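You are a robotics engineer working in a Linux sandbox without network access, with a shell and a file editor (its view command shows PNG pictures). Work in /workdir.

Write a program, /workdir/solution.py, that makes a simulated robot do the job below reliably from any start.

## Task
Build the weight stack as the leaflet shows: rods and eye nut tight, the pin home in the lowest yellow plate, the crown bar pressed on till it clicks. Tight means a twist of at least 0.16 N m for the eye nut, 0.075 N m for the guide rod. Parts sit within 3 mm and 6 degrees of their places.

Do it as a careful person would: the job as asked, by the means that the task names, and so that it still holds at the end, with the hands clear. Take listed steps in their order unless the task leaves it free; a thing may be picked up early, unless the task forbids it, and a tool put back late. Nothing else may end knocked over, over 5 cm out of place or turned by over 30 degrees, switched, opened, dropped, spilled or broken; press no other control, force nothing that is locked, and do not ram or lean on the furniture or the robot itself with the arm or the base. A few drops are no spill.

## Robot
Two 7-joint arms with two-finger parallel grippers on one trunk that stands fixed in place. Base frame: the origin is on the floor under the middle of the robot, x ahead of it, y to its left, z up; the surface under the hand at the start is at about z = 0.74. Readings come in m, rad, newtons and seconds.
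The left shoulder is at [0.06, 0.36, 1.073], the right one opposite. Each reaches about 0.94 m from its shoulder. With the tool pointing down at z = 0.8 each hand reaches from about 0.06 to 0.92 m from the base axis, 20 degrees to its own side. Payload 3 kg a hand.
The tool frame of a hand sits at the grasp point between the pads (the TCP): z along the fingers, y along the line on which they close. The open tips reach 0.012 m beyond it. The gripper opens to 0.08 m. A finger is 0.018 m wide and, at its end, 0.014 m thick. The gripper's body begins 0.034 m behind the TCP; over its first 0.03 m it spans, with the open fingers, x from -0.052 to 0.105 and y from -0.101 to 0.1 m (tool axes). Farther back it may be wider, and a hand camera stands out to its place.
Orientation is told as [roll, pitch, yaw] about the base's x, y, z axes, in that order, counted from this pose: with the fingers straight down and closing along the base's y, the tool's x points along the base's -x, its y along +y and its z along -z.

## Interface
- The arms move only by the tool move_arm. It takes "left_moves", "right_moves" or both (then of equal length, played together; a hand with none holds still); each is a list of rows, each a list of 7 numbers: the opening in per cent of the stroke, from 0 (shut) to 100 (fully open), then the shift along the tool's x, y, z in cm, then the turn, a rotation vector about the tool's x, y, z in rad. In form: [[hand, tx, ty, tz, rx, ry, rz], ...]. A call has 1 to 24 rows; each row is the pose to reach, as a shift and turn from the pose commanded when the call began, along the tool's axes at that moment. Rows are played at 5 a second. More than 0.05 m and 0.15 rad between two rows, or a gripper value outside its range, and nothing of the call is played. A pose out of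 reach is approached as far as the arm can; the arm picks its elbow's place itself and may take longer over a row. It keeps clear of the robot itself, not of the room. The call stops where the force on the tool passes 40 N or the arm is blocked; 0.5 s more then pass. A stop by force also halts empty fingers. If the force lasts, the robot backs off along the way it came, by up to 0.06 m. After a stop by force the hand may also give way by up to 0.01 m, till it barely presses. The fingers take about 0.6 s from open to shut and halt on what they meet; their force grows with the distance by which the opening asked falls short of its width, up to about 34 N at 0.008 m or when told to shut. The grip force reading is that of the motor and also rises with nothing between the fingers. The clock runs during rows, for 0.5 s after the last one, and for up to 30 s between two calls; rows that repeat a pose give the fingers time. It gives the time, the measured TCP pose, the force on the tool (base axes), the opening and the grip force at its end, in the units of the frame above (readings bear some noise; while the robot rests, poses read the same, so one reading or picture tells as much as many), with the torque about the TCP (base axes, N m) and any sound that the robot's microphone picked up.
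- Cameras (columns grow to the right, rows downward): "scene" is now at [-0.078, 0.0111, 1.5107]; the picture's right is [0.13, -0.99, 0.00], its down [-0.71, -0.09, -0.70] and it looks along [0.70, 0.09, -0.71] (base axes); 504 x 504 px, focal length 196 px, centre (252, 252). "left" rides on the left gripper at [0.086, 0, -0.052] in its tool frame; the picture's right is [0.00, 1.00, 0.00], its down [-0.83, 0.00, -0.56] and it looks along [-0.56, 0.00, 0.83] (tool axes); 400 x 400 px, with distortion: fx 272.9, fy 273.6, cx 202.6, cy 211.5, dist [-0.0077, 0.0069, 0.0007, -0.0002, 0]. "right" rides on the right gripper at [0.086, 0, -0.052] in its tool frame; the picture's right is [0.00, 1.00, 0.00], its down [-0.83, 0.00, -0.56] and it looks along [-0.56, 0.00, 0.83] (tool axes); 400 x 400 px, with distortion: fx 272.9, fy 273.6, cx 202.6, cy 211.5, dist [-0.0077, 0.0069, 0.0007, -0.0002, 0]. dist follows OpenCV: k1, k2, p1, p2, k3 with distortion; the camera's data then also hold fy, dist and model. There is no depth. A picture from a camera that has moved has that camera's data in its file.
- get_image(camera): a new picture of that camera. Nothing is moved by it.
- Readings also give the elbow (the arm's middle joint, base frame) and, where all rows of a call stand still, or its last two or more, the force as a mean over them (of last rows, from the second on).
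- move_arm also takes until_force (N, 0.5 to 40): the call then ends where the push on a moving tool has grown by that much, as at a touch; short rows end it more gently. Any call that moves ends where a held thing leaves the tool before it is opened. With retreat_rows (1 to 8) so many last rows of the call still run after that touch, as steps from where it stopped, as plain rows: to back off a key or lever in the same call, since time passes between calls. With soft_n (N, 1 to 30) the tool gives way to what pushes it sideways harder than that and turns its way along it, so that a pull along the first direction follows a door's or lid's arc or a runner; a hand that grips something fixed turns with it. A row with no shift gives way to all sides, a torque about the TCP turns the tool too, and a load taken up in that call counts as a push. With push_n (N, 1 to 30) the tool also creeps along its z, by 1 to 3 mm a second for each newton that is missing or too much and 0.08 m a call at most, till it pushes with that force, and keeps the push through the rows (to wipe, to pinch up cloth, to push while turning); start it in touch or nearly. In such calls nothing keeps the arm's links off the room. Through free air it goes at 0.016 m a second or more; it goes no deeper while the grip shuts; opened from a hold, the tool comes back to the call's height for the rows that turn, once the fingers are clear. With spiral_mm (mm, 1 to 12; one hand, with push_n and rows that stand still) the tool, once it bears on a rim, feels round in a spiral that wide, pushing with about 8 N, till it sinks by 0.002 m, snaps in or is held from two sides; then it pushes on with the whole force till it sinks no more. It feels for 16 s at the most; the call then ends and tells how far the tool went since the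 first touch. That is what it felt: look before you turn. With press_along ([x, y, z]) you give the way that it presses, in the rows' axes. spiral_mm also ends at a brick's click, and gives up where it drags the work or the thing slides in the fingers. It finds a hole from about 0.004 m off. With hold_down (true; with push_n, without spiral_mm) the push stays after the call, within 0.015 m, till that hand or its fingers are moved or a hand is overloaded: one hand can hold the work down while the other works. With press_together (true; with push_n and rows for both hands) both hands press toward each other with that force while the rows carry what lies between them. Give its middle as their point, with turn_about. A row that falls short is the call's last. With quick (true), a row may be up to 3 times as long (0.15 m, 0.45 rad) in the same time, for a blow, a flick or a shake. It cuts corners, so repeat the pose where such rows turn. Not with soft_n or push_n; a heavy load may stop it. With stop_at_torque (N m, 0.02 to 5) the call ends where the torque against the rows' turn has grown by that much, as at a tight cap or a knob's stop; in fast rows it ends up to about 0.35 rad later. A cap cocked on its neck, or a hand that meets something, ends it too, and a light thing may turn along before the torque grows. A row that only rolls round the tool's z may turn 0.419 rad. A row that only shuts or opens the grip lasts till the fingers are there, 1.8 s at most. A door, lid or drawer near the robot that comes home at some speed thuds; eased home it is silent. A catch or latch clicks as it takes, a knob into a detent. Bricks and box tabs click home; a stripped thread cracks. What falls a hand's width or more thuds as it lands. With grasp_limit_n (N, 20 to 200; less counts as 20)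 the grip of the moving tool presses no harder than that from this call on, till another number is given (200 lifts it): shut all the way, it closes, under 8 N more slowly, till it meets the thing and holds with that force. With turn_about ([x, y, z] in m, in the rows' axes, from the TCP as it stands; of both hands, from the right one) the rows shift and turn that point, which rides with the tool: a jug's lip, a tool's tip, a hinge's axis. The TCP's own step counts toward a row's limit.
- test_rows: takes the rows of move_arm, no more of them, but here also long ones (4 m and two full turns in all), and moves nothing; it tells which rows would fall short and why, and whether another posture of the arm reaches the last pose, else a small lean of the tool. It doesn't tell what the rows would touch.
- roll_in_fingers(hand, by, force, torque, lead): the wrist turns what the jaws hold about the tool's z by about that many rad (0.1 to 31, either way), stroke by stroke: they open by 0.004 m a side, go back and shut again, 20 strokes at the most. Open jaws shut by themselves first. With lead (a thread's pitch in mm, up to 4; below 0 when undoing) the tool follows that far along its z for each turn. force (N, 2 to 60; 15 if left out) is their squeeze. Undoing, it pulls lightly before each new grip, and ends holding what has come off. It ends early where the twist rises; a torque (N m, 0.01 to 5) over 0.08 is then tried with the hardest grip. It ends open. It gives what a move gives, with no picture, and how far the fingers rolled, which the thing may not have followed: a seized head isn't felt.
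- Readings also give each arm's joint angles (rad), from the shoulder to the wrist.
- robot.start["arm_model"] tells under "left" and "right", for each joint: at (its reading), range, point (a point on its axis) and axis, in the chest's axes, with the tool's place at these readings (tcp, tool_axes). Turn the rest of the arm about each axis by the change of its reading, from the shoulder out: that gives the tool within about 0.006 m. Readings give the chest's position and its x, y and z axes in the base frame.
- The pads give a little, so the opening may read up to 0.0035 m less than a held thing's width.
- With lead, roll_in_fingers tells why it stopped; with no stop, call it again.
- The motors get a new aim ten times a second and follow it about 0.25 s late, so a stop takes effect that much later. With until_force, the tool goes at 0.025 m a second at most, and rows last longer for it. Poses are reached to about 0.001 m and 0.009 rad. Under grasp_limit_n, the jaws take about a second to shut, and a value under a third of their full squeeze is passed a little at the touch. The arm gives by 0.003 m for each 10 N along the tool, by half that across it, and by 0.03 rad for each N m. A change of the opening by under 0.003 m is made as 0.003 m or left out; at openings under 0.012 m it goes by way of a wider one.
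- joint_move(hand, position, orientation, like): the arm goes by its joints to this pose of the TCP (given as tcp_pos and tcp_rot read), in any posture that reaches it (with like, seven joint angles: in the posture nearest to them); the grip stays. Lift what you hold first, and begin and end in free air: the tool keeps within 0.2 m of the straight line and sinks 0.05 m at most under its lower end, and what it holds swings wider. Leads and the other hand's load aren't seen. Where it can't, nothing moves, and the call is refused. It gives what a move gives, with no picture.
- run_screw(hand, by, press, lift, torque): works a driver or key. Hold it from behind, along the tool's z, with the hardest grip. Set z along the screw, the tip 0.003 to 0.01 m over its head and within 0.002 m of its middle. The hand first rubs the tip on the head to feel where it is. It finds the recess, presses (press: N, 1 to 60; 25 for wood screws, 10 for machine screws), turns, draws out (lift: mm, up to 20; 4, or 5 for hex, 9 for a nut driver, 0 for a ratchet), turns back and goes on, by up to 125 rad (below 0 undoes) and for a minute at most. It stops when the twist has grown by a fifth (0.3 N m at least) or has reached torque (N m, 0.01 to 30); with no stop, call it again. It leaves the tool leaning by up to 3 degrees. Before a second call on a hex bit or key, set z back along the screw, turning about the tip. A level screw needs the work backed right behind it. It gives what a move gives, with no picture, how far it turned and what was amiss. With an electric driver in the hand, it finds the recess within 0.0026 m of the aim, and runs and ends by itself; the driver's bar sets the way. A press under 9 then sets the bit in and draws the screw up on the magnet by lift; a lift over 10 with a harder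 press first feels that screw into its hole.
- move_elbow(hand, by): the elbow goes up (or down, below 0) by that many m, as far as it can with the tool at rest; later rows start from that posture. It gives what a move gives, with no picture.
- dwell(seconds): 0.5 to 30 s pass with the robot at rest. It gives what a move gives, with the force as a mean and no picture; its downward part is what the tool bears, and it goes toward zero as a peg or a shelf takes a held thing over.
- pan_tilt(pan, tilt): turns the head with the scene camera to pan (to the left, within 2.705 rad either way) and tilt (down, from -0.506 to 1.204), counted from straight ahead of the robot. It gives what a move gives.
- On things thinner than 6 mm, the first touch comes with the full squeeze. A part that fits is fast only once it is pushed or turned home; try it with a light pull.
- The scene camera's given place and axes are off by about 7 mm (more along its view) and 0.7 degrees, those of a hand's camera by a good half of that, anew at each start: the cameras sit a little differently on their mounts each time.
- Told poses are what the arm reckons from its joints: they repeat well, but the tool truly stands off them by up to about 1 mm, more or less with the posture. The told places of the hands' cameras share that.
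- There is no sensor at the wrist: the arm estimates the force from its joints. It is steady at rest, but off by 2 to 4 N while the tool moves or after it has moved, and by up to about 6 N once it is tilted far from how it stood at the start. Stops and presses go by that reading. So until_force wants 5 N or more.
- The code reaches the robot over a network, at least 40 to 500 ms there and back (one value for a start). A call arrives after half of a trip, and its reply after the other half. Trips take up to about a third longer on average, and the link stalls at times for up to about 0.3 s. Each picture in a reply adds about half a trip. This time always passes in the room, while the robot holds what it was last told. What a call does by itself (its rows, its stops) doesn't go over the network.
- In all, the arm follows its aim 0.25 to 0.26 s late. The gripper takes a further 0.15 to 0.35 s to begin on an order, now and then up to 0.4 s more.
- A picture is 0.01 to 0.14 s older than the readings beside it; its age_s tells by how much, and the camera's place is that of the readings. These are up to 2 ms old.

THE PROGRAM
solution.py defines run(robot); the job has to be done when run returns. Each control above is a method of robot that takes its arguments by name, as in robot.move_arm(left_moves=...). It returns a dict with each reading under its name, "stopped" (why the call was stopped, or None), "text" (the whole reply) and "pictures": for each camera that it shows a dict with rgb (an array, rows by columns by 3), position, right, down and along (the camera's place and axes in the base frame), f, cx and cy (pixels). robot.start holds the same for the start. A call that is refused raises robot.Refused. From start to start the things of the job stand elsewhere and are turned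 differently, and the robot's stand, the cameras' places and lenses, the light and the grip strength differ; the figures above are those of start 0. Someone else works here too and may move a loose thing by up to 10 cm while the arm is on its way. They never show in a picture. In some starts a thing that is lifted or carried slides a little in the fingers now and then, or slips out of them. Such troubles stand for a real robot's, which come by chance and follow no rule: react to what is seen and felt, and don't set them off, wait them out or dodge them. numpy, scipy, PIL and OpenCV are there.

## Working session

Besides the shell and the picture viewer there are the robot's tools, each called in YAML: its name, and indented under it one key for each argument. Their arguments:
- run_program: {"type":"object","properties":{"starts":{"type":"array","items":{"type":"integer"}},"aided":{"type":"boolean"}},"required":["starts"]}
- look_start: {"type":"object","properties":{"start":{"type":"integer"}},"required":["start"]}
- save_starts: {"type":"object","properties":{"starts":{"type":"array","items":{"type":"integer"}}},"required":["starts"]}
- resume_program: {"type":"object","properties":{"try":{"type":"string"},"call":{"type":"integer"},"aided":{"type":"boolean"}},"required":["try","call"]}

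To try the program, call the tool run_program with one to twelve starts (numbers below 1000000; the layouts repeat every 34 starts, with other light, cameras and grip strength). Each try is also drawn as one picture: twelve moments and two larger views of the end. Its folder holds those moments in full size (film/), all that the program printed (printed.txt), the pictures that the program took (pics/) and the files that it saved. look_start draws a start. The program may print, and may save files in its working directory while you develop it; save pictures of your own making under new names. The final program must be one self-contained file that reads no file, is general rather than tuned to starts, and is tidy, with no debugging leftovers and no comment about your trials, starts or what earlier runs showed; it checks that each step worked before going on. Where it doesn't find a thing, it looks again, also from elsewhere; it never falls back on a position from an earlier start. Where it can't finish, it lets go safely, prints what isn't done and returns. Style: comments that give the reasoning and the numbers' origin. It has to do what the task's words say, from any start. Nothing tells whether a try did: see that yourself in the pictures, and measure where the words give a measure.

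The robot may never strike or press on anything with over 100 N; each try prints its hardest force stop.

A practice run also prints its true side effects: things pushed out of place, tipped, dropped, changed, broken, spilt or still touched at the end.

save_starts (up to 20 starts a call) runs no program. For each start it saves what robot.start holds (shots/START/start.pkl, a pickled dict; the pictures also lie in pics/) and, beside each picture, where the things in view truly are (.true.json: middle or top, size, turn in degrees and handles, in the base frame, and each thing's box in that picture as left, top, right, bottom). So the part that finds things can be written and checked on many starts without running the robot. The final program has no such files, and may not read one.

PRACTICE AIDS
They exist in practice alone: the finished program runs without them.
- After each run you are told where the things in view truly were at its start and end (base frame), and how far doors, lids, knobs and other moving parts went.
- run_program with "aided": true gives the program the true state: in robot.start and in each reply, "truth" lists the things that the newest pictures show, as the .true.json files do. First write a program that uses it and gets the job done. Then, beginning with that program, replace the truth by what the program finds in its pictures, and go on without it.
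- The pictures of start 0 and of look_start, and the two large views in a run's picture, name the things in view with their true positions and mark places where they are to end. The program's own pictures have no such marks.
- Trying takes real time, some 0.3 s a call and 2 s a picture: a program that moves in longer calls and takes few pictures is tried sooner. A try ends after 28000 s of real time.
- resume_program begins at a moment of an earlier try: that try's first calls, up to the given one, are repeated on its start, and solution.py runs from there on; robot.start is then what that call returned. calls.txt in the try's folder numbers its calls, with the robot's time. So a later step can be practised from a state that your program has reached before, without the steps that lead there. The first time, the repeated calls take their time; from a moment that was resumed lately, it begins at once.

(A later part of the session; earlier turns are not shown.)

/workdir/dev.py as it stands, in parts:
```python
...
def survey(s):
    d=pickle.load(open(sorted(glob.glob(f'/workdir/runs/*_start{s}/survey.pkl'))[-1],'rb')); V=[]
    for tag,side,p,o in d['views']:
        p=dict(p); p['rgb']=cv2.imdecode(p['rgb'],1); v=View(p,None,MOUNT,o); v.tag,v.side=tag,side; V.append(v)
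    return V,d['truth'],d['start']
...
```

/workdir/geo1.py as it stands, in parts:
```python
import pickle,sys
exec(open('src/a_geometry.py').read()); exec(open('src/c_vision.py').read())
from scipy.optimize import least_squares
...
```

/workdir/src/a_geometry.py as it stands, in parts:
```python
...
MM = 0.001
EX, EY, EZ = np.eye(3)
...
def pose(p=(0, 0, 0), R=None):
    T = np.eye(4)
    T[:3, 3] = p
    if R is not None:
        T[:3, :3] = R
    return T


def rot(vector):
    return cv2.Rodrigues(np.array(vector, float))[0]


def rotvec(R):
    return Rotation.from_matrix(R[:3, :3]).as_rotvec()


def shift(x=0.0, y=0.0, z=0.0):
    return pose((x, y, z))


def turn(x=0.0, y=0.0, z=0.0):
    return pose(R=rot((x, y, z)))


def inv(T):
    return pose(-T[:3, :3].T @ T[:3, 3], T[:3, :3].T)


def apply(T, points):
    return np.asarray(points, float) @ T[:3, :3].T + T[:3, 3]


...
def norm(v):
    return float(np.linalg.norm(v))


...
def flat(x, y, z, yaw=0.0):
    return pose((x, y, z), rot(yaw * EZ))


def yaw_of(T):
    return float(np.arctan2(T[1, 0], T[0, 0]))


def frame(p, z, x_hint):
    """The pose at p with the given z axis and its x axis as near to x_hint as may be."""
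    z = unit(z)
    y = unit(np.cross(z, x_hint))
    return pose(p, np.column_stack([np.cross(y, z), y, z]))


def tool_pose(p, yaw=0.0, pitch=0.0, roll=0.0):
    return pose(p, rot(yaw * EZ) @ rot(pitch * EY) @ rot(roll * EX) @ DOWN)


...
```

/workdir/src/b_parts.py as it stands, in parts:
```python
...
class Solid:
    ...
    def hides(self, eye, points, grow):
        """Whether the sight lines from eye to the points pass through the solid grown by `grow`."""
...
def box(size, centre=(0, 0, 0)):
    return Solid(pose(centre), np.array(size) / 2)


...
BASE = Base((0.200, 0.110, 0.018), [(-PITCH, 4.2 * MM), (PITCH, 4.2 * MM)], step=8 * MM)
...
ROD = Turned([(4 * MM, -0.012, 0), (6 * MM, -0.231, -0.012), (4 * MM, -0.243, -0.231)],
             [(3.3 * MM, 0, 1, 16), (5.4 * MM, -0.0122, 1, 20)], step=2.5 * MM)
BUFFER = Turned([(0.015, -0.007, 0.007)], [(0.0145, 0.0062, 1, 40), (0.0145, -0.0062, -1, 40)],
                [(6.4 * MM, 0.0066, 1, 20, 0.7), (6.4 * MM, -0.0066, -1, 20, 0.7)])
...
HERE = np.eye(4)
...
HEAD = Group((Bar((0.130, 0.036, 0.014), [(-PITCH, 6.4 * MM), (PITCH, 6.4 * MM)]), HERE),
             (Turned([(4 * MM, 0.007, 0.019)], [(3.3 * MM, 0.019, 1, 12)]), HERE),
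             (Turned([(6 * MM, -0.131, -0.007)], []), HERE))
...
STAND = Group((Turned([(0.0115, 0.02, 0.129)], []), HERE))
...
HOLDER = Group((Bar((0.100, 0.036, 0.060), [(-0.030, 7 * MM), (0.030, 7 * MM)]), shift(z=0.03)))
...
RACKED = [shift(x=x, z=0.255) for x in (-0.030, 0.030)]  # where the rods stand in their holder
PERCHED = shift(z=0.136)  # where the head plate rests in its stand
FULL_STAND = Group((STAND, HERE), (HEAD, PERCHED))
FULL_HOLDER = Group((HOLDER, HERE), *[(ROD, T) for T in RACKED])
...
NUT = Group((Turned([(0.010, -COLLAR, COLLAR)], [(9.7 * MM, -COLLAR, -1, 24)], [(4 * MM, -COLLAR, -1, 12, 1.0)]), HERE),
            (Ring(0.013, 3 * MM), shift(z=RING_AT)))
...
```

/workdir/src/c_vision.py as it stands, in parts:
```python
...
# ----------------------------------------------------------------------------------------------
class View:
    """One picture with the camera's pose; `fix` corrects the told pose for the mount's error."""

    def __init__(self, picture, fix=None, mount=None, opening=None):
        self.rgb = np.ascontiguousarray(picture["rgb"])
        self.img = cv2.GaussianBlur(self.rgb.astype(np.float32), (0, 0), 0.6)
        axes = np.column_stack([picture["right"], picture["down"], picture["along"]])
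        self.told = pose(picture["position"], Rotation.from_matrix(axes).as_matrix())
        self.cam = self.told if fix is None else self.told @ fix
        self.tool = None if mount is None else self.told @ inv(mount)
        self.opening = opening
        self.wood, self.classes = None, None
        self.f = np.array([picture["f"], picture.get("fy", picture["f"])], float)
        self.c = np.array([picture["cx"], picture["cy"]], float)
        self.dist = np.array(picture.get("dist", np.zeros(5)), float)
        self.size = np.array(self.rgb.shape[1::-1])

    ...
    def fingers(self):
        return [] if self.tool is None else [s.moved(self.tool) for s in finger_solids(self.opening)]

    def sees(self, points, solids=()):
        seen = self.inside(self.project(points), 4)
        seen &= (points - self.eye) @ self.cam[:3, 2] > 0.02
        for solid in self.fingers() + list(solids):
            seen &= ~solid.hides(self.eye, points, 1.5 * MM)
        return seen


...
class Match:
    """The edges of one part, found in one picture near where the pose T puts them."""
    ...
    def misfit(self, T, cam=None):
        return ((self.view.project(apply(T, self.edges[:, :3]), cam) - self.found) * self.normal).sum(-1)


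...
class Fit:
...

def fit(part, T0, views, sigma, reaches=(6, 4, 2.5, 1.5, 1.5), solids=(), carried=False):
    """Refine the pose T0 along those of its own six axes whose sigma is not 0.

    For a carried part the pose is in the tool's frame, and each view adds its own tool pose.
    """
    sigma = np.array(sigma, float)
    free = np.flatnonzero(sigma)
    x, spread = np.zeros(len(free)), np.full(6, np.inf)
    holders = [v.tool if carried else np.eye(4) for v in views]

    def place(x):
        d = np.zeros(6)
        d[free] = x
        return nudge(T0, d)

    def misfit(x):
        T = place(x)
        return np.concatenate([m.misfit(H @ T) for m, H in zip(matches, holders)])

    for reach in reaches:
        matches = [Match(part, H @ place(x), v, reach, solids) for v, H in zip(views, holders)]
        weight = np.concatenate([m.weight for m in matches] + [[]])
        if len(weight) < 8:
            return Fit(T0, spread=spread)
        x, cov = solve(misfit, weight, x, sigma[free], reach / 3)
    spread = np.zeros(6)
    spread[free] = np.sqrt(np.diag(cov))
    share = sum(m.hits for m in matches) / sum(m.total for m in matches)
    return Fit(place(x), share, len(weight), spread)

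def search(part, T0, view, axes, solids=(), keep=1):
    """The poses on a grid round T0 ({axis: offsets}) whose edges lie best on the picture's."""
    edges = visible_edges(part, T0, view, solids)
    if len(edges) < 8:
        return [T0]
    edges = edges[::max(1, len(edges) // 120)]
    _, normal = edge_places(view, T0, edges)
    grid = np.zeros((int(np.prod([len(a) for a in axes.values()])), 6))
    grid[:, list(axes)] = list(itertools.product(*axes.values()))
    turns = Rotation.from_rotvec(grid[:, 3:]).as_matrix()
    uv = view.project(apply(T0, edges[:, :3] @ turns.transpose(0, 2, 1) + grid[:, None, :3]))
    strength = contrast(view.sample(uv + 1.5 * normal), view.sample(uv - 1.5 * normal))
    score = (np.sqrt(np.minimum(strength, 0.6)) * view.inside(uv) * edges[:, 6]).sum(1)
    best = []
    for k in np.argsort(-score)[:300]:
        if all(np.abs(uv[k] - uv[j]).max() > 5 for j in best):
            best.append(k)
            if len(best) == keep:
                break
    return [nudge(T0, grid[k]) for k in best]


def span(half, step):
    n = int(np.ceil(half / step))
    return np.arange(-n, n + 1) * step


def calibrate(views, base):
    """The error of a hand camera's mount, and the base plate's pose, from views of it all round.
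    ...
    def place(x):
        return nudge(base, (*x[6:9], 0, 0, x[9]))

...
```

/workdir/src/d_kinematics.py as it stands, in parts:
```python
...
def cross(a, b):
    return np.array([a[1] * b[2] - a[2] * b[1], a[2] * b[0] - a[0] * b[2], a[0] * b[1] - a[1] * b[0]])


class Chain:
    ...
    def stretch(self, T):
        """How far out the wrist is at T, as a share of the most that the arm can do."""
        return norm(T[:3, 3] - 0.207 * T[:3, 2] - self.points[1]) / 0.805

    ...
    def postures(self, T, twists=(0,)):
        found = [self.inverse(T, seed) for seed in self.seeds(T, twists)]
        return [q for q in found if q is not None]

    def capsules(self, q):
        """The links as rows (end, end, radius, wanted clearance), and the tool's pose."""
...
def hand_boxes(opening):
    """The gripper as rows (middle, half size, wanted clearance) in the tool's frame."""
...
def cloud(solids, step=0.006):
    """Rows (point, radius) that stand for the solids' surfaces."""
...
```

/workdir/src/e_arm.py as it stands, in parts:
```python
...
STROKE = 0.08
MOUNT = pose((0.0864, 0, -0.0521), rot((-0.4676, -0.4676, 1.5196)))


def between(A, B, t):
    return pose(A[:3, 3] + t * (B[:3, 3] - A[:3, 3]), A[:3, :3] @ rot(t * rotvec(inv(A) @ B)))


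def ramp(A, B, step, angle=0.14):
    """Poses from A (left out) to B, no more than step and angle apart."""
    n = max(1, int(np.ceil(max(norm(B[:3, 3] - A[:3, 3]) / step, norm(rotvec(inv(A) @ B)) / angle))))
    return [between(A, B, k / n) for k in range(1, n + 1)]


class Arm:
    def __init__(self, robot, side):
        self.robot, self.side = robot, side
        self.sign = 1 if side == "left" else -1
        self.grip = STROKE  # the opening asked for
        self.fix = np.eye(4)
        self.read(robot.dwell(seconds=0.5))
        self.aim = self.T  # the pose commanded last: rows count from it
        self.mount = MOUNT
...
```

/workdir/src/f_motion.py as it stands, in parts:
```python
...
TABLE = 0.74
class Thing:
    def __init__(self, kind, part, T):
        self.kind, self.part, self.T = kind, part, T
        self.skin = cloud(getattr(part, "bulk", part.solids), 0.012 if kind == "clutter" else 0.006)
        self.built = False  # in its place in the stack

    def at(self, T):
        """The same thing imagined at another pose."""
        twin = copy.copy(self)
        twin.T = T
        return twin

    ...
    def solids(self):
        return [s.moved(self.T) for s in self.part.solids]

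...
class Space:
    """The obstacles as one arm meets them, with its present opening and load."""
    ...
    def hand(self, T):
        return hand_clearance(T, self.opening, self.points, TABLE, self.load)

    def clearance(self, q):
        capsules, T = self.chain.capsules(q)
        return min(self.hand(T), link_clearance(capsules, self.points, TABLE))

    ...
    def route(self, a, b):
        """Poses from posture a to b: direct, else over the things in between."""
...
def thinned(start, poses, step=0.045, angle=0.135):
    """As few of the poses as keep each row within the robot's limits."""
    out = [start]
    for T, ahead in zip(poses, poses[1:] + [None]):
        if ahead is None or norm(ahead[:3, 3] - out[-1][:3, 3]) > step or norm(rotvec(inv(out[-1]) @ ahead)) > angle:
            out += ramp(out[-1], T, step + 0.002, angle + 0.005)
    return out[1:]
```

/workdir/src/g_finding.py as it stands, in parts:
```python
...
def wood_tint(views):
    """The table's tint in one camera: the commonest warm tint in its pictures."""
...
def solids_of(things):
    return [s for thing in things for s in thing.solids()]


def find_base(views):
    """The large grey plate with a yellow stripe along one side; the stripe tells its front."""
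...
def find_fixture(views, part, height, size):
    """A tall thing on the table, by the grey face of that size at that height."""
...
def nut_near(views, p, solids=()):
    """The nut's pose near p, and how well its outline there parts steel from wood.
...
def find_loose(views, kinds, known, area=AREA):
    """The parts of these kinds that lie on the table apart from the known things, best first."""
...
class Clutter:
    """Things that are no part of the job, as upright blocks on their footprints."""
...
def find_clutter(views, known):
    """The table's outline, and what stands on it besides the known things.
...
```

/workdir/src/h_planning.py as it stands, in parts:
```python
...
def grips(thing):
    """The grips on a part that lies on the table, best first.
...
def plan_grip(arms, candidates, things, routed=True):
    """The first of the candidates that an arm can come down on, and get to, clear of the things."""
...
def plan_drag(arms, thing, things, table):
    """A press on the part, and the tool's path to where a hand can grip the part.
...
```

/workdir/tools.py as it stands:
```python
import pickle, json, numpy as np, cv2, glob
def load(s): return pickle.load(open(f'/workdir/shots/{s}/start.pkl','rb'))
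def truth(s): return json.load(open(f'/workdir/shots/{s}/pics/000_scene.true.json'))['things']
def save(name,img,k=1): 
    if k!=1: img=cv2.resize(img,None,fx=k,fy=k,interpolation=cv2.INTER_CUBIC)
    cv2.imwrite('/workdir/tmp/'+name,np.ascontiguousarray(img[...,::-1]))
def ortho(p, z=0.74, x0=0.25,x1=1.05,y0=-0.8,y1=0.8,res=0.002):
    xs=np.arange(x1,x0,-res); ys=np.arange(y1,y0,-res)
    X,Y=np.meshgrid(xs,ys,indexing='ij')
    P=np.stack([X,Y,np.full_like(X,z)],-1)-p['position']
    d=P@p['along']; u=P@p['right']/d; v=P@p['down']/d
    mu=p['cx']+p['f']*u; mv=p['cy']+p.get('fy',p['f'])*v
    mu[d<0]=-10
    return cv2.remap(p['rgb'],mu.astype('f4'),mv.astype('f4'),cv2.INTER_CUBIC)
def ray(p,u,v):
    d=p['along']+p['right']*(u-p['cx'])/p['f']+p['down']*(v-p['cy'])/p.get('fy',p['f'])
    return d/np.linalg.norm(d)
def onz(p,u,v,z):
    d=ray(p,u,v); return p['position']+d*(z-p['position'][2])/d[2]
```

```bash
cd /workdir; python3 - <<'EOF'
s=open('src/e_arm.py').read()
a=s.index("class Arm:")
s=s[:a]+'''def apart(A, B):
    """One number for how far two poses differ; a radian counts as 0.1 m."""
    return norm(A[:3, 3] - B[:3, 3]) + 0.1 * norm(rotvec(inv(A) @ B))


class Trouble(Exception):
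    """A move did not go as planned; the step is begun again."""


class Arm:
    def __init__(self, robot, side):
        self.robot, self.side = robot, side
        self.sign = 1 if side == "left" else -1
        self.chain = Chain(robot.start, side)
        self.fix = HERE  # corrects the camera's mount
        self.bias = np.zeros(3)  # brings this arm's reckoning into line with the other's
        self.wood = None
        self.grip = STROKE  # the opening asked for
        self.thing, self.held = None, None  # what the hand holds, and its pose in the tool's frame
        self.way_out = []  # poses by which to leave a tight place, the last one first
        self.read(robot.start)
        self.aim = self.T  # the pose commanded last: rows count from it

    @property
    def load(self):
        return [s.moved(self.held) for s in self.thing.bulk] if self.thing else []

    def read(self, reply):
        key = self.side + "_"
        roll, pitch, yaw = reply[key + "tcp_rot"]
        self.T = tool_pose(reply[key + "tcp_pos"] + self.bias, yaw, pitch, roll)
        self.q = np.array(reply[key + "joint angles"])
        self.opening, self.squeeze = reply[key + "gripper_width"], reply[key + "grasp_force"]
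        self.force, self.torque = np.array(reply[key + "force"]), np.array(reply[key + "wrist_torque"])
        self.text = reply["text"]
        return reply

    def rows(self, poses):
        percent = float(np.clip(self.grip / STROKE * 100, 0, 100))
        steps = [inv(self.aim) @ P for P in poses]
        return [[percent, *map(float, D[:3, 3] * 100), *map(float, rotvec(D))] for D in steps]

    def play(self, poses, **options):
        """Play poses as rows. False if a touch or twist that was asked for ended them."""
        feeling = {"until_force", "stop_at_torque", "spiral_mm"} & set(options)
        while poses:
            n = 1
            while n < min(24, len(poses)) and norm(rotvec(inv(self.aim) @ poses[n])) < 3.0:
                n += 1
            stopped = self.read(self.robot.move_arm(**{self.side + "_moves": self.rows(poses[:n])}, **options))["stopped"]
            played, poses = [self.aim] + poses[:n], poses[n:]
            short = "out of reach" in self.text
            if "on the row's line" in self.text:
                line_ = [between(A, B, t) for A, B in zip(played, played[1:]) for t in np.linspace(0, 1, 12)]
                self.aim = min(line_, key=lambda P: apart(P, self.T))
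            elif stopped or short or "push_n" in options or "soft_n" in options:
                self.aim = self.T
            else:
                self.aim = played[-1]
            if short or "left the tool" in self.text or (stopped and not feeling):
                raise Trouble(f"{self.side} arm: {stopped or 'a pose was out of reach'}")
            if stopped:
                return False
        return True

    def go(self, target, step=0.045, hold=1, **options):
        return self.play(ramp(self.aim, target, step) + [target] * hold, **options)

    def by(self, d, step=0.02, hold=0, **options):
        return self.go(pose(d) @ self.aim, step, hold, **options)

    def feel(self, target, force=8, step=0.005):
        """Move slowly to target. False if the tool met something on the way."""
        return self.go(target, step, until_force=force)

    def settle(self, target, within=0.3 * MM):
        """Joint friction leaves the tool up to 1 mm short: aim beyond by what is missing."""
        self.go(target, 0.015, hold=2)
        for _ in range(3):
            missing = target[:3, 3] - self.T[:3, 3]
            if norm(missing) < within:
                return
            self.by(0.8 * missing, hold=2)

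    def jaws(self, opening):
        self.grip = opening
        self.play([self.aim] * 2)

    def take(self, thing, squeeze=0.0):
        """Shut the jaws on the thing; they bring its middle onto their own."""
        self.jaws(squeeze)
        self.thing, self.held = thing, inv(self.T) @ thing.T

    def release(self, opening):
        if self.thing:
            self.thing.T = self.T @ self.held
        self.thing = None
        self.jaws(opening)

    def leave(self):
        while self.way_out:
            self.go(self.way_out.pop(), 0.02, hold=0)

    def look(self):
        picture = self.robot.get_image(camera=self.side)["pictures"][self.side]
        view = View(picture, self.opening, self.bias, self.fix)
        view.wood = self.wood
        return view

    def solids(self):
        return [box(2 * b[3:6], b[:3]).moved(self.T) for b in hand_boxes(self.opening)]

    def points(self):
        """The arm as an obstacle to the other one."""
        balls = [np.append(c[:3] + t * (c[3:6] - c[:3]), c[6])
                 for c in self.chain.capsules(self.q)[0] for t in np.linspace(0, 1, 8)]
        return np.vstack(balls + [cloud(self.solids() + [s.moved(self.T) for s in self.load], 0.012)])
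'''
s=s.replace("MOUNT = pose((0.0864, 0, -0.0521), rot((-0.4676, -0.4676, 1.5196)))\n","")
open('src/e_arm.py','w').write(s)

s=open('src/c_vision.py').read()
a=s.index("class View:"); b=s.index("        self.wood, self.classes")
s=s[:a]+'''MOUNT = pose((0.0864, 0, -0.0521), rot((-0.4676, -0.4676, 1.5196)))  # a hand's camera in its tool frame


class View:
    """A hand camera's picture and pose; `fix` corrects the told pose for the mount's error."""

    def __init__(self, picture, opening, bias, fix):
        self.rgb = np.ascontiguousarray(picture["rgb"])
        self.img = cv2.GaussianBlur(self.rgb.astype(np.float32), (0, 0), 0.6)
        axes = np.column_stack([picture["right"], picture["down"], picture["along"]])
        self.told = pose(picture["position"] + bias, Rotation.from_matrix(axes).as_matrix())
        self.cam, self.tool = self.told @ fix, self.told @ inv(MOUNT)
        self.opening = opening
'''+s[b:]
s=s.replace("return [] if self.tool is None else [s.moved","return [s.moved")
s=s.replace("solids=(), carried=False):","solids=()):").replace('''    """Refine the pose T0 along those of its own six axes whose sigma is not 0.

    For a carried part the pose is in the tool's frame, and each view adds its own tool pose.
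    """''','''    """Refine the pose T0 along those of its own six axes whose sigma is not 0."""''')
s=s.replace("    holders = [v.tool if carried else np.eye(4) for v in views]\n","")
s=s.replace('''        T = place(x)
        return np.concatenate([m.misfit(H @ T) for m, H in zip(matches, holders)])''','''        T = place(x)
        return np.concatenate([m.misfit(T) for m in matches])''')
s=s.replace("[Match(part, H @ place(x), v, reach, solids) for v, H in zip(views, holders)]","[Match(part, place(x), v, reach, solids) for v in views]")
s=s.replace('''def search(part''','''def close_fit(part, T0, views, sigma, doubt, solids=()):
    """The same for a part that may be `doubt` off, however large that is in these pictures."""
    pixels = doubt * max(v.f[0] / norm(v.eye - T0[:3, 3]) for v in views)
    return fit(part, T0, views, sigma, [max(1.5, pixels * k) for k in (1, 0.7, 0.45, 0.3, 0.2, 0)], solids)


def search(part''')
open('src/c_vision.py','w').write(s)

s=open('src/f_motion.py').read()
s=s.replace('''        self.skin = cloud(getattr(part, "bulk", part.solids), 0.012 if kind == "clutter" else 0.006)
''','''        self.bulk = getattr(part, "bulk", part.solids)
        self.skin = cloud(self.bulk, 0.012 if kind == "clutter" else 0.006)
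''')
open('src/f_motion.py','w').write(s)
s=open('dev.py').read()
s=s.replace("View(p,None,MOUNT,o)","View(p,o,np.zeros(3),np.eye(4))")
open('dev.py','w').write(s)
EOF
cat > src/i_bench.py <<'EOF'
# ----------------------------------------------------------------------------------------------
# The bench: getting about, and knowing where things are
# ----------------------------------------------------------------------------------------------
class Hopeless(Exception):
    """The job cannot go on."""


def camera_pose(target, distance, zenith, yaw):
    """The tool pose whose camera shows the target a little below the middle, away from the fingers."""
    ahead = rot(yaw * EZ) @ EX
    eye = target + distance * (np.cos(zenith) * EZ - np.sin(zenith) * ahead)
    return frame(eye, np.sin(zenith + 0.1) * ahead - np.cos(zenith + 0.1) * EZ, cross(EZ, ahead)) @ inv(MOUNT)


class Bench:
    def __init__(self, robot):
        self.robot = robot
        self.left, self.right = self.arms = [Arm(robot, "left"), Arm(robot, "right")]
        self.things, self.table, self.base = [], AREA, None

    def other(self, arm):
        return self.right if arm is self.left else self.left

    def all(self, *kinds):
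        return [t for t in self.things if t.kind in kinds]

    def loose(self, *kinds):
        return [t for t in self.all(*kinds or KINDS) if not t.built]

    def around(self, *but):
        """All that stands or lies anywhere, but for these things and what the hands hold."""
        return [t for t in self.things if t not in but and all(t is not arm.thing for arm in self.arms)]

    def fixed(self):
        return [t for t in self.around() if t.built or t.kind not in KINDS]

    def space(self, arm, *but):
        others = [] if self.other(arm) in but else [self.other(arm)]
        return Space(arm, self.around(*but) + others, max(arm.opening, arm.grip), arm.load)

    # ---- getting about

    def reach(self, arm, targets, twists=(0,), but=()):
        """Travel to the first of the targets to which there is a clear way; None if there is none."""
        space = self.space(arm, *but)
        for T in targets:
            if arm.chain.stretch(T) > 1 or space.hand(T) < 0:
                continue
            for q in arm.chain.postures(T, twists):
                way = space.route(arm.q, q) if space.clearance(q) >= 0 else None
                if way is not None:
                    arm.play(thinned(arm.aim, way + [T]) + [T])
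                    return T
        return None

    def travel(self, arm, *targets, **options):
        T = self.reach(arm, targets, **options)
        if T is None:
            raise Trouble(f"no clear way for the {arm.side} arm")
        return T

    def park(self, *arms):
        """High up before its own shoulder a hand is out of the way of everything."""
        for arm in arms:
            home = tool_pose((0.38, arm.sign * 0.42, 1.08))
            if apart(arm.aim, home) > 0.01:
                arm.leave()
                self.travel(arm, home)

    def look_at(self, arm, target, distance, zeniths, yaws, solids=()):
        """A picture of the target from the first of these directions with a clear sight, or None."""
        solids = list(solids) + solids_of(t for t in self.around() if t.top > target[2] + 0.02
                                          and min(s.distance(target) for s in t.solids()) > 0.01)

        def clear(T):
            eye = (T @ MOUNT)[:3, 3]
            return not any(s.hides(eye, target[None], 0.004)[0] for s in solids)

        arm.grip = arm.grip if arm.thing else STROKE
        poses = (camera_pose(target, distance * k, z, y) for k in (1, 1.35) for y in yaws for z in zeniths)
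        return None if self.reach(arm, filter(clear, poses)) is None else arm.look()

    def nearer(self, p):
        return min((arm for arm in self.arms if not arm.thing), key=lambda arm: norm(p - arm.chain.points[1]))

    def look_round(self, p, distance, count):
        """Pictures of the place p from a few sides."""
        arm = self.nearer(p)
        self.park(self.other(arm))
        outward = np.arctan2(*(p - arm.chain.points[1])[1::-1])
        views = [self.look_at(arm, p, distance, (0.55, 0.3, 0.8), outward + np.array(turns))
                 for turns in ((0, 0.3, -0.3), (-0.9, -1.3, -0.6), (0.9, 1.3, 0.6))[:count]]
        return [v for v in views if v]

    # ---- knowing where things are

    def overview(self, ahead=0.0):
        """Pictures of all that the hands can reach, in two rows, from above the tallest thing."""
        views = []
        for arm, ys in ((self.left, (0.66, 0.47, 0.28, 0.09)), (self.right, (-0.54, -0.39, -0.24, -0.07))):
            self.park(*self.arms)
            arm.grip, own = STROKE, []
            for x, pitch, row in ((0.49, 0.3, ys), (0.73, 0.15, ys[::-1])):
                for y in np.array(row) + ahead:
                    drawn_in = 0.25 * max(0, abs(y - arm.sign * 0.36) - 0.15)
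                    arm.go(tool_pose((x - drawn_in, y, 1.07), 0, pitch), hold=2)
                    own.append(arm.look())
            arm.wood = wood_tint(own) if arm.wood is None else arm.wood
            for view in own:
                view.wood, view.arm = arm.wood, arm
            views += own
        self.park(*self.arms)
        return views

    def calibrate_cameras(self, base):
        """Learn each camera's mount on the base plate, and make both arms agree on where that is."""
        middle, found = base[:3, 3], []
        for arm in self.arms:
            over, views = tool_pose((middle[0] - 0.1, middle[1], 1.08)), []
            arm.go(over)
            for yaw, zenith, distance in ((0, 0.3, 0.3), (-1.6, 0.55, 0.26), (-0.9, 0.9, 0.3),
                                          (0, 0.75, 0.22), (0.5, 0.3, 0.26), (1.0, 0.75, 0.28)):
                T = camera_pose(middle, distance, zenith, yaw * arm.sign)
                if arm.chain.postures(T):
                    arm.go(T, hold=2)
                    views.append(arm.look())
            arm.go(over)
            self.park(arm)
            found.append(calibrate(views, base))
        if any(f is None or f[1].share < 0.7 for f in found):
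            return None
        common = between(found[0][1].T, found[1][1].T, 0.5)
        for arm, (fix, own) in zip(self.arms, found):
            arm.fix, arm.bias = fix, common[:3, 3] - own.T[:3, 3]
            arm.T, arm.aim = pose(arm.bias) @ arm.T, pose(arm.bias) @ arm.aim
        return common

    def survey(self):
        for arm in self.arms:
            arm.go(shift(z=1.08 - arm.T[2, 3]) @ arm.T)
        views = []
        for aside in (0, -0.07, 0.06):
            views += self.overview(aside)
            if self.base is None:
                rough = find_base(views)
                T = None if rough is None else self.calibrate_cameras(rough)
                if T is None:
                    continue
                self.base = Thing("base", BASE, T)
                for view in views:
                    view.cam = pose(view.arm.bias) @ view.told @ view.arm.fix
            stand = find_fixture(views, FULL_STAND, 0.143, (0.130, 0.036))
            holder = find_fixture(views, FULL_HOLDER, 0.060, (0.100, 0.036))
            if stand is not None and holder is not None:
                break
        else:
            raise Hopeless("the base plate, the rods or the head plate cannot be found")
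        self.things = [self.base, Thing("stand", STAND, stand), Thing("head", HEAD, stand @ PERCHED),
                       Thing("holder", HOLDER, holder)] + [Thing("rod", ROD, holder @ T) for T in RACKED]
        parts = find_loose(views, [k for k in KINDS.values() if k.part is not NUT], self.things)
        self.table, clutter = find_clutter(views, self.things + parts)
        self.things += parts + clutter
        # The kit's own share of the table ends a little beyond its two fixtures.
        self.kit = (self.table[0] + 0.02, self.table[1] - 0.06, stand[1, 3] - 0.13, self.table[3] - 0.02)
        self.things += find_loose(views, [KINDS["nut"]], self.things, self.kit)

    def missing(self):
        return [k for k in KINDS.values() if len(self.all(k.name)) < k.count]

    def resurvey(self, aside=0.0):
        """Forget where the loose parts were, and find them afresh."""
        views = self.overview(aside)
        self.things = [t for t in self.things if t not in self.loose()]
        self.restock(views, self.kit)

    def restock(self, views, area):
        for kind in self.missing():
            found = find_loose(views, [kind], self.around(), area)
            self.things += found[:kind.count - len(self.all(kind.name))]

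    def seek(self, thing):
        """The part is not where it was: look round that place, then over the whole table."""
        self.things.remove(thing)
        p, count = np.append(thing.p[:2], TABLE), len(self.all(thing.kind))
        views = self.look_round(p, 0.3, 2)
        self.restock(views, (p[0] - 0.2, min(p[0] + 0.2, self.kit[1]), max(p[1] - 0.2, self.kit[2]), p[1] + 0.2))
        if len(self.all(thing.kind)) == count:
            self.resurvey()

    def confirm(self, thing, views):
        """Put the part's pose right from near pictures; False if they do not show it there."""
        solids = solids_of(t for t in self.around(thing) if norm(t.p - thing.p) < 0.3)
        if thing.part is NUT:
            f = nut_near(views, apply(thing.T, 0.015 * EZ), solids)
        else:
            T = search(thing.part, thing.T, views[0], {0: span(0.005, MM), 1: span(0.005, MM)}, solids)[0]
            f = max((close_fit(thing.part, P, views, KINDS[thing.kind].unknown, 0.002, solids) for P in (thing.T, T)),
                    key=lambda f: f.share)
        LOG("confirm", thing.kind, f.share, (f.T[:3, 3] - thing.p) * 1000)
        if f.share < (0.4 if thing.part is NUT else 0.5):
            return False
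        thing.T = f.T
        return True
EOF
cat > src/j_handling.py <<'EOF'
# ----------------------------------------------------------------------------------------------
# Fetching parts
# ----------------------------------------------------------------------------------------------
class Handling(Bench):
    def come_over(self, thing, grip):
        """Bring the hand over the grip and look. Returns the grip's pose as the part truly lies."""
        arm, was = grip.arm, thing.T
        self.park(self.other(arm))
        arm.grip = grip.opening
        self.travel(arm, shift(z=HOVER) @ grip.T)
        if not self.confirm(thing, [arm.look()]):
            self.seek(thing)
            return None
        moved = thing.T @ inv(was)
        if thing.part is BUFFER:
            moved = pose(thing.p - was[:3, 3])
        if apart(moved @ was, was) > 0.012:
            return None
        arm.settle(shift(z=HOVER) @ moved @ grip.T, 0.6 * MM)
        return moved @ grip.T

    def pick(self, thing, grip):
        """Lift the part by that grip. False if it lay elsewhere, so that the plan is void."""
        arm, kind = grip.arm, KINDS[thing.kind]
        G = self.come_over(thing, grip)
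        if G is None:
            return False
        arm.way_out = [arm.aim]
        if not arm.feel(shift(z=-HOVER) @ arm.aim, 9) and arm.T[2, 3] > G[2, 3] + 0.002:
            raise Trouble(f"the fingers met something beside the {thing.kind}")
        arm.take(thing, kind.squeeze)
        arm.held[1, 3] = 0
        self.check_hold(arm)
        arm.leave()
        self.check_hold(arm)
        return True

    def check_hold(self, arm):
        thing = arm.thing
        widths = {"rod": (0.012,), "head": (0.036,), "nut": (0.006, 0.020)}.get(thing.kind) or (KINDS[thing.kind].width,)
        LOG("hold", thing.kind, arm.side, arm.opening, arm.squeeze)
        # The pads give, so the opening reads up to 3.5 mm short.
        if arm.squeeze < 2 or not any(-0.0037 < arm.opening - w < 0.002 for w in widths):
            raise Trouble(f"the {arm.side} hand does not hold the {thing.kind} as it should")

    def finished_bench(self):
        """The things that will be in the way once the stack stands."""
        stack = [Thing("rod", ROD, self.base.T @ T) for T in ROD_PLACES]
        stack.append(Thing("stack", Clutter([box((0.13, 0.036, 0.15), (0, 0, 0.084))]), self.base.T))
        return [t for t in self.fixed() if t.kind != "rod"] + stack

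    def handy(self, thing, things):
        return plan_grip(self.arms, [g for g in grips(thing) if g.fitting], things + [thing], False) is not None

    def free_places(self, thing):
        """Poses on the table where the part would be in nobody's way, the nearest first."""
        others, base = self.around(thing), self.base.p
        points = np.vstack([t.points() for t in others])
        rest = flat(0, 0, thing.resting[2, 3]) @ pose(R=thing.resting[:3, :3])
        rest = turn(z=-yaw_of(rest)) @ rest
        places = []
        for x, y in itertools.product(np.arange(max(self.kit[0] + 0.06, 0.33), base[0] + 0.1, 0.025),
                                      np.arange(self.kit[2], self.kit[3] - 0.06, 0.025)):
            # The lanes beside the base and before its middle are left to the hands that build.
            lane = abs(x - base[0]) < 0.1 and abs(y - base[1]) < 0.25 or x > base[0] - 0.17 and abs(y - base[1]) < 0.08
            places.append((np.hypot(x - thing.p[0], y - thing.p[1]) + lane + 0.5 * max(0, x - base[0] + 0.1), x, y))
        for _, x, y in sorted(places):
            near = points[np.hypot(points[:, 0] - x, points[:, 1] - y) < 0.13]
            for yaw in np.array([0, 4, 1, -1, 3, 5, 2, -2]) * np.pi / 4:
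                T = flat(x, y, 0, yaw) @ rest
                if all((s.moved(T).distance(near[:, :3]) - near[:, 3]).min(initial=1) > 0.028 for s in thing.bulk):
                    yield T

    def put_aside(self, arm):
        """Lay down what the hand holds where it can be taken again with the right grip."""
        thing, later = arm.thing, self.finished_bench()
        later += [t for t in self.around() if t in self.loose()]
        empty = Space(arm, self.around(), min(STROKE, arm.opening + 0.012))
        for T in itertools.islice(self.free_places(thing), 400):
            G = T @ inv(arm.held)
            if empty.hand(G) < -0.002 or not any(empty.clearance(q) > -0.002 for q in arm.chain.postures(G)):
                continue
            if self.handy(thing.at(T), later) and self.reach(arm, [shift(z=HOVER) @ G]) is not None:
                arm.way_out = [arm.aim]
                if arm.feel(G, 7) or arm.T[2, 3] < G[2, 3] + 0.006:
                    arm.release(empty.opening)
                    thing.T = T
                    return arm.leave()
                arm.leave()
        raise Trouble(f"no place to lay down the {thing.kind}")

    def drag(self, thing, press, path):
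        """Draw the part along the table under a fingertip: rubber on steel grips better than steel on wood."""
        arm = press.arm
        P = self.come_over(thing, press)
        if P is None:
            return
        arm.way_out = [arm.aim]
        arm.feel(shift(z=0.004) @ P, 7)
        if arm.feel(shift(z=-0.004) @ P, 5, 0.0015):
            raise Trouble(f"the fingertip missed the {thing.kind}")
        start, poses = arm.aim, []
        for tool, _ in path:
            poses += ramp(poses[-1] if poses else start, pose(tool[:3, 3] - press.T[:3, 3]) @ start, 0.005)
        arm.way_out = []
        try:
            arm.play(poses + poses[-1:], push_n=8, press_along=[float(v) for v in -start[2, :3]])
        finally:
            arm.by(HOVER * EZ)
        thing.T = path[-1][1]
        self.seek(thing)

    def shift_part(self, thing, depth=0):
        """One move that makes the part easier to take. False if there is none."""
        grip = plan_grip(self.arms, grips(thing), self.around())
        if grip:
            thing.resting = thing.T
            if self.pick(thing, grip):
                self.put_aside(grip.arm)
            return True
        neighbours = sorted((t for t in self.loose() if t is not thing), key=lambda t: norm(t.p - thing.p))
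        grip = plan_grip(self.arms, grips(thing), self.fixed() + [thing])
        if grip and depth < 2:
            for t in neighbours:
                if Space(grip.arm, [t], grip.opening).hand(grip.T) < 0 and self.shift_part(t, depth + 1):
                    return True
        plan = plan_drag(self.arms, thing, self.around(thing), self.table)
        if (plan is None or not plan[2]) and depth < 2:
            free = plan_drag(self.arms, thing, self.fixed(), self.table)
            for t in neighbours if free else []:
                points = t.points()[:, :3]
                if any(s.distance(points).min() < 0.012 for _, T in free[1] for s in thing.at(T).solids()):
                    if self.shift_part(t, depth + 1):
                        return True
        if plan:
            self.drag(thing, *plan[:2])
        return plan is not None

    def clear_site(self):
        """Move away now those parts near the base that the stack would shut in."""
        passed = []
        for _ in range(30):
            later = self.finished_bench()
            shut_in = [t for t in self.loose() if t not in passed and abs(t.p[1] - self.base.p[1]) < 0.29]
            for thing in sorted(shut_in, key=lambda t: t.p[0]):
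                if self.handy(thing, later) or not self.shift_part(thing):
                    passed.append(thing)
                else:
                    break
            else:
                return

    def fetch(self, kind):
        """The arm that now holds a part of this kind, by a grip fit for building it in."""
        fruitless = 0
        for _ in range(14):
            parts = sorted(self.loose(kind), key=lambda t: norm(t.p - self.base.p))
            for thing in parts:
                grip = plan_grip(self.arms, [g for g in grips(thing) if g.fitting], self.around())
                if grip:
                    thing.resting = thing.T
                    if self.pick(thing, grip):
                        return grip.arm
                    break
            else:
                if not any(self.shift_part(thing) for thing in parts):
                    if fruitless == 2:
                        break
                    self.resurvey((-0.07, 0.06)[fruitless])
                    fruitless += 1
        raise Hopeless(f"no {kind} can be " + ("reached" if self.loose(kind) else "found"))
EOF
```

```text
(no output)
```

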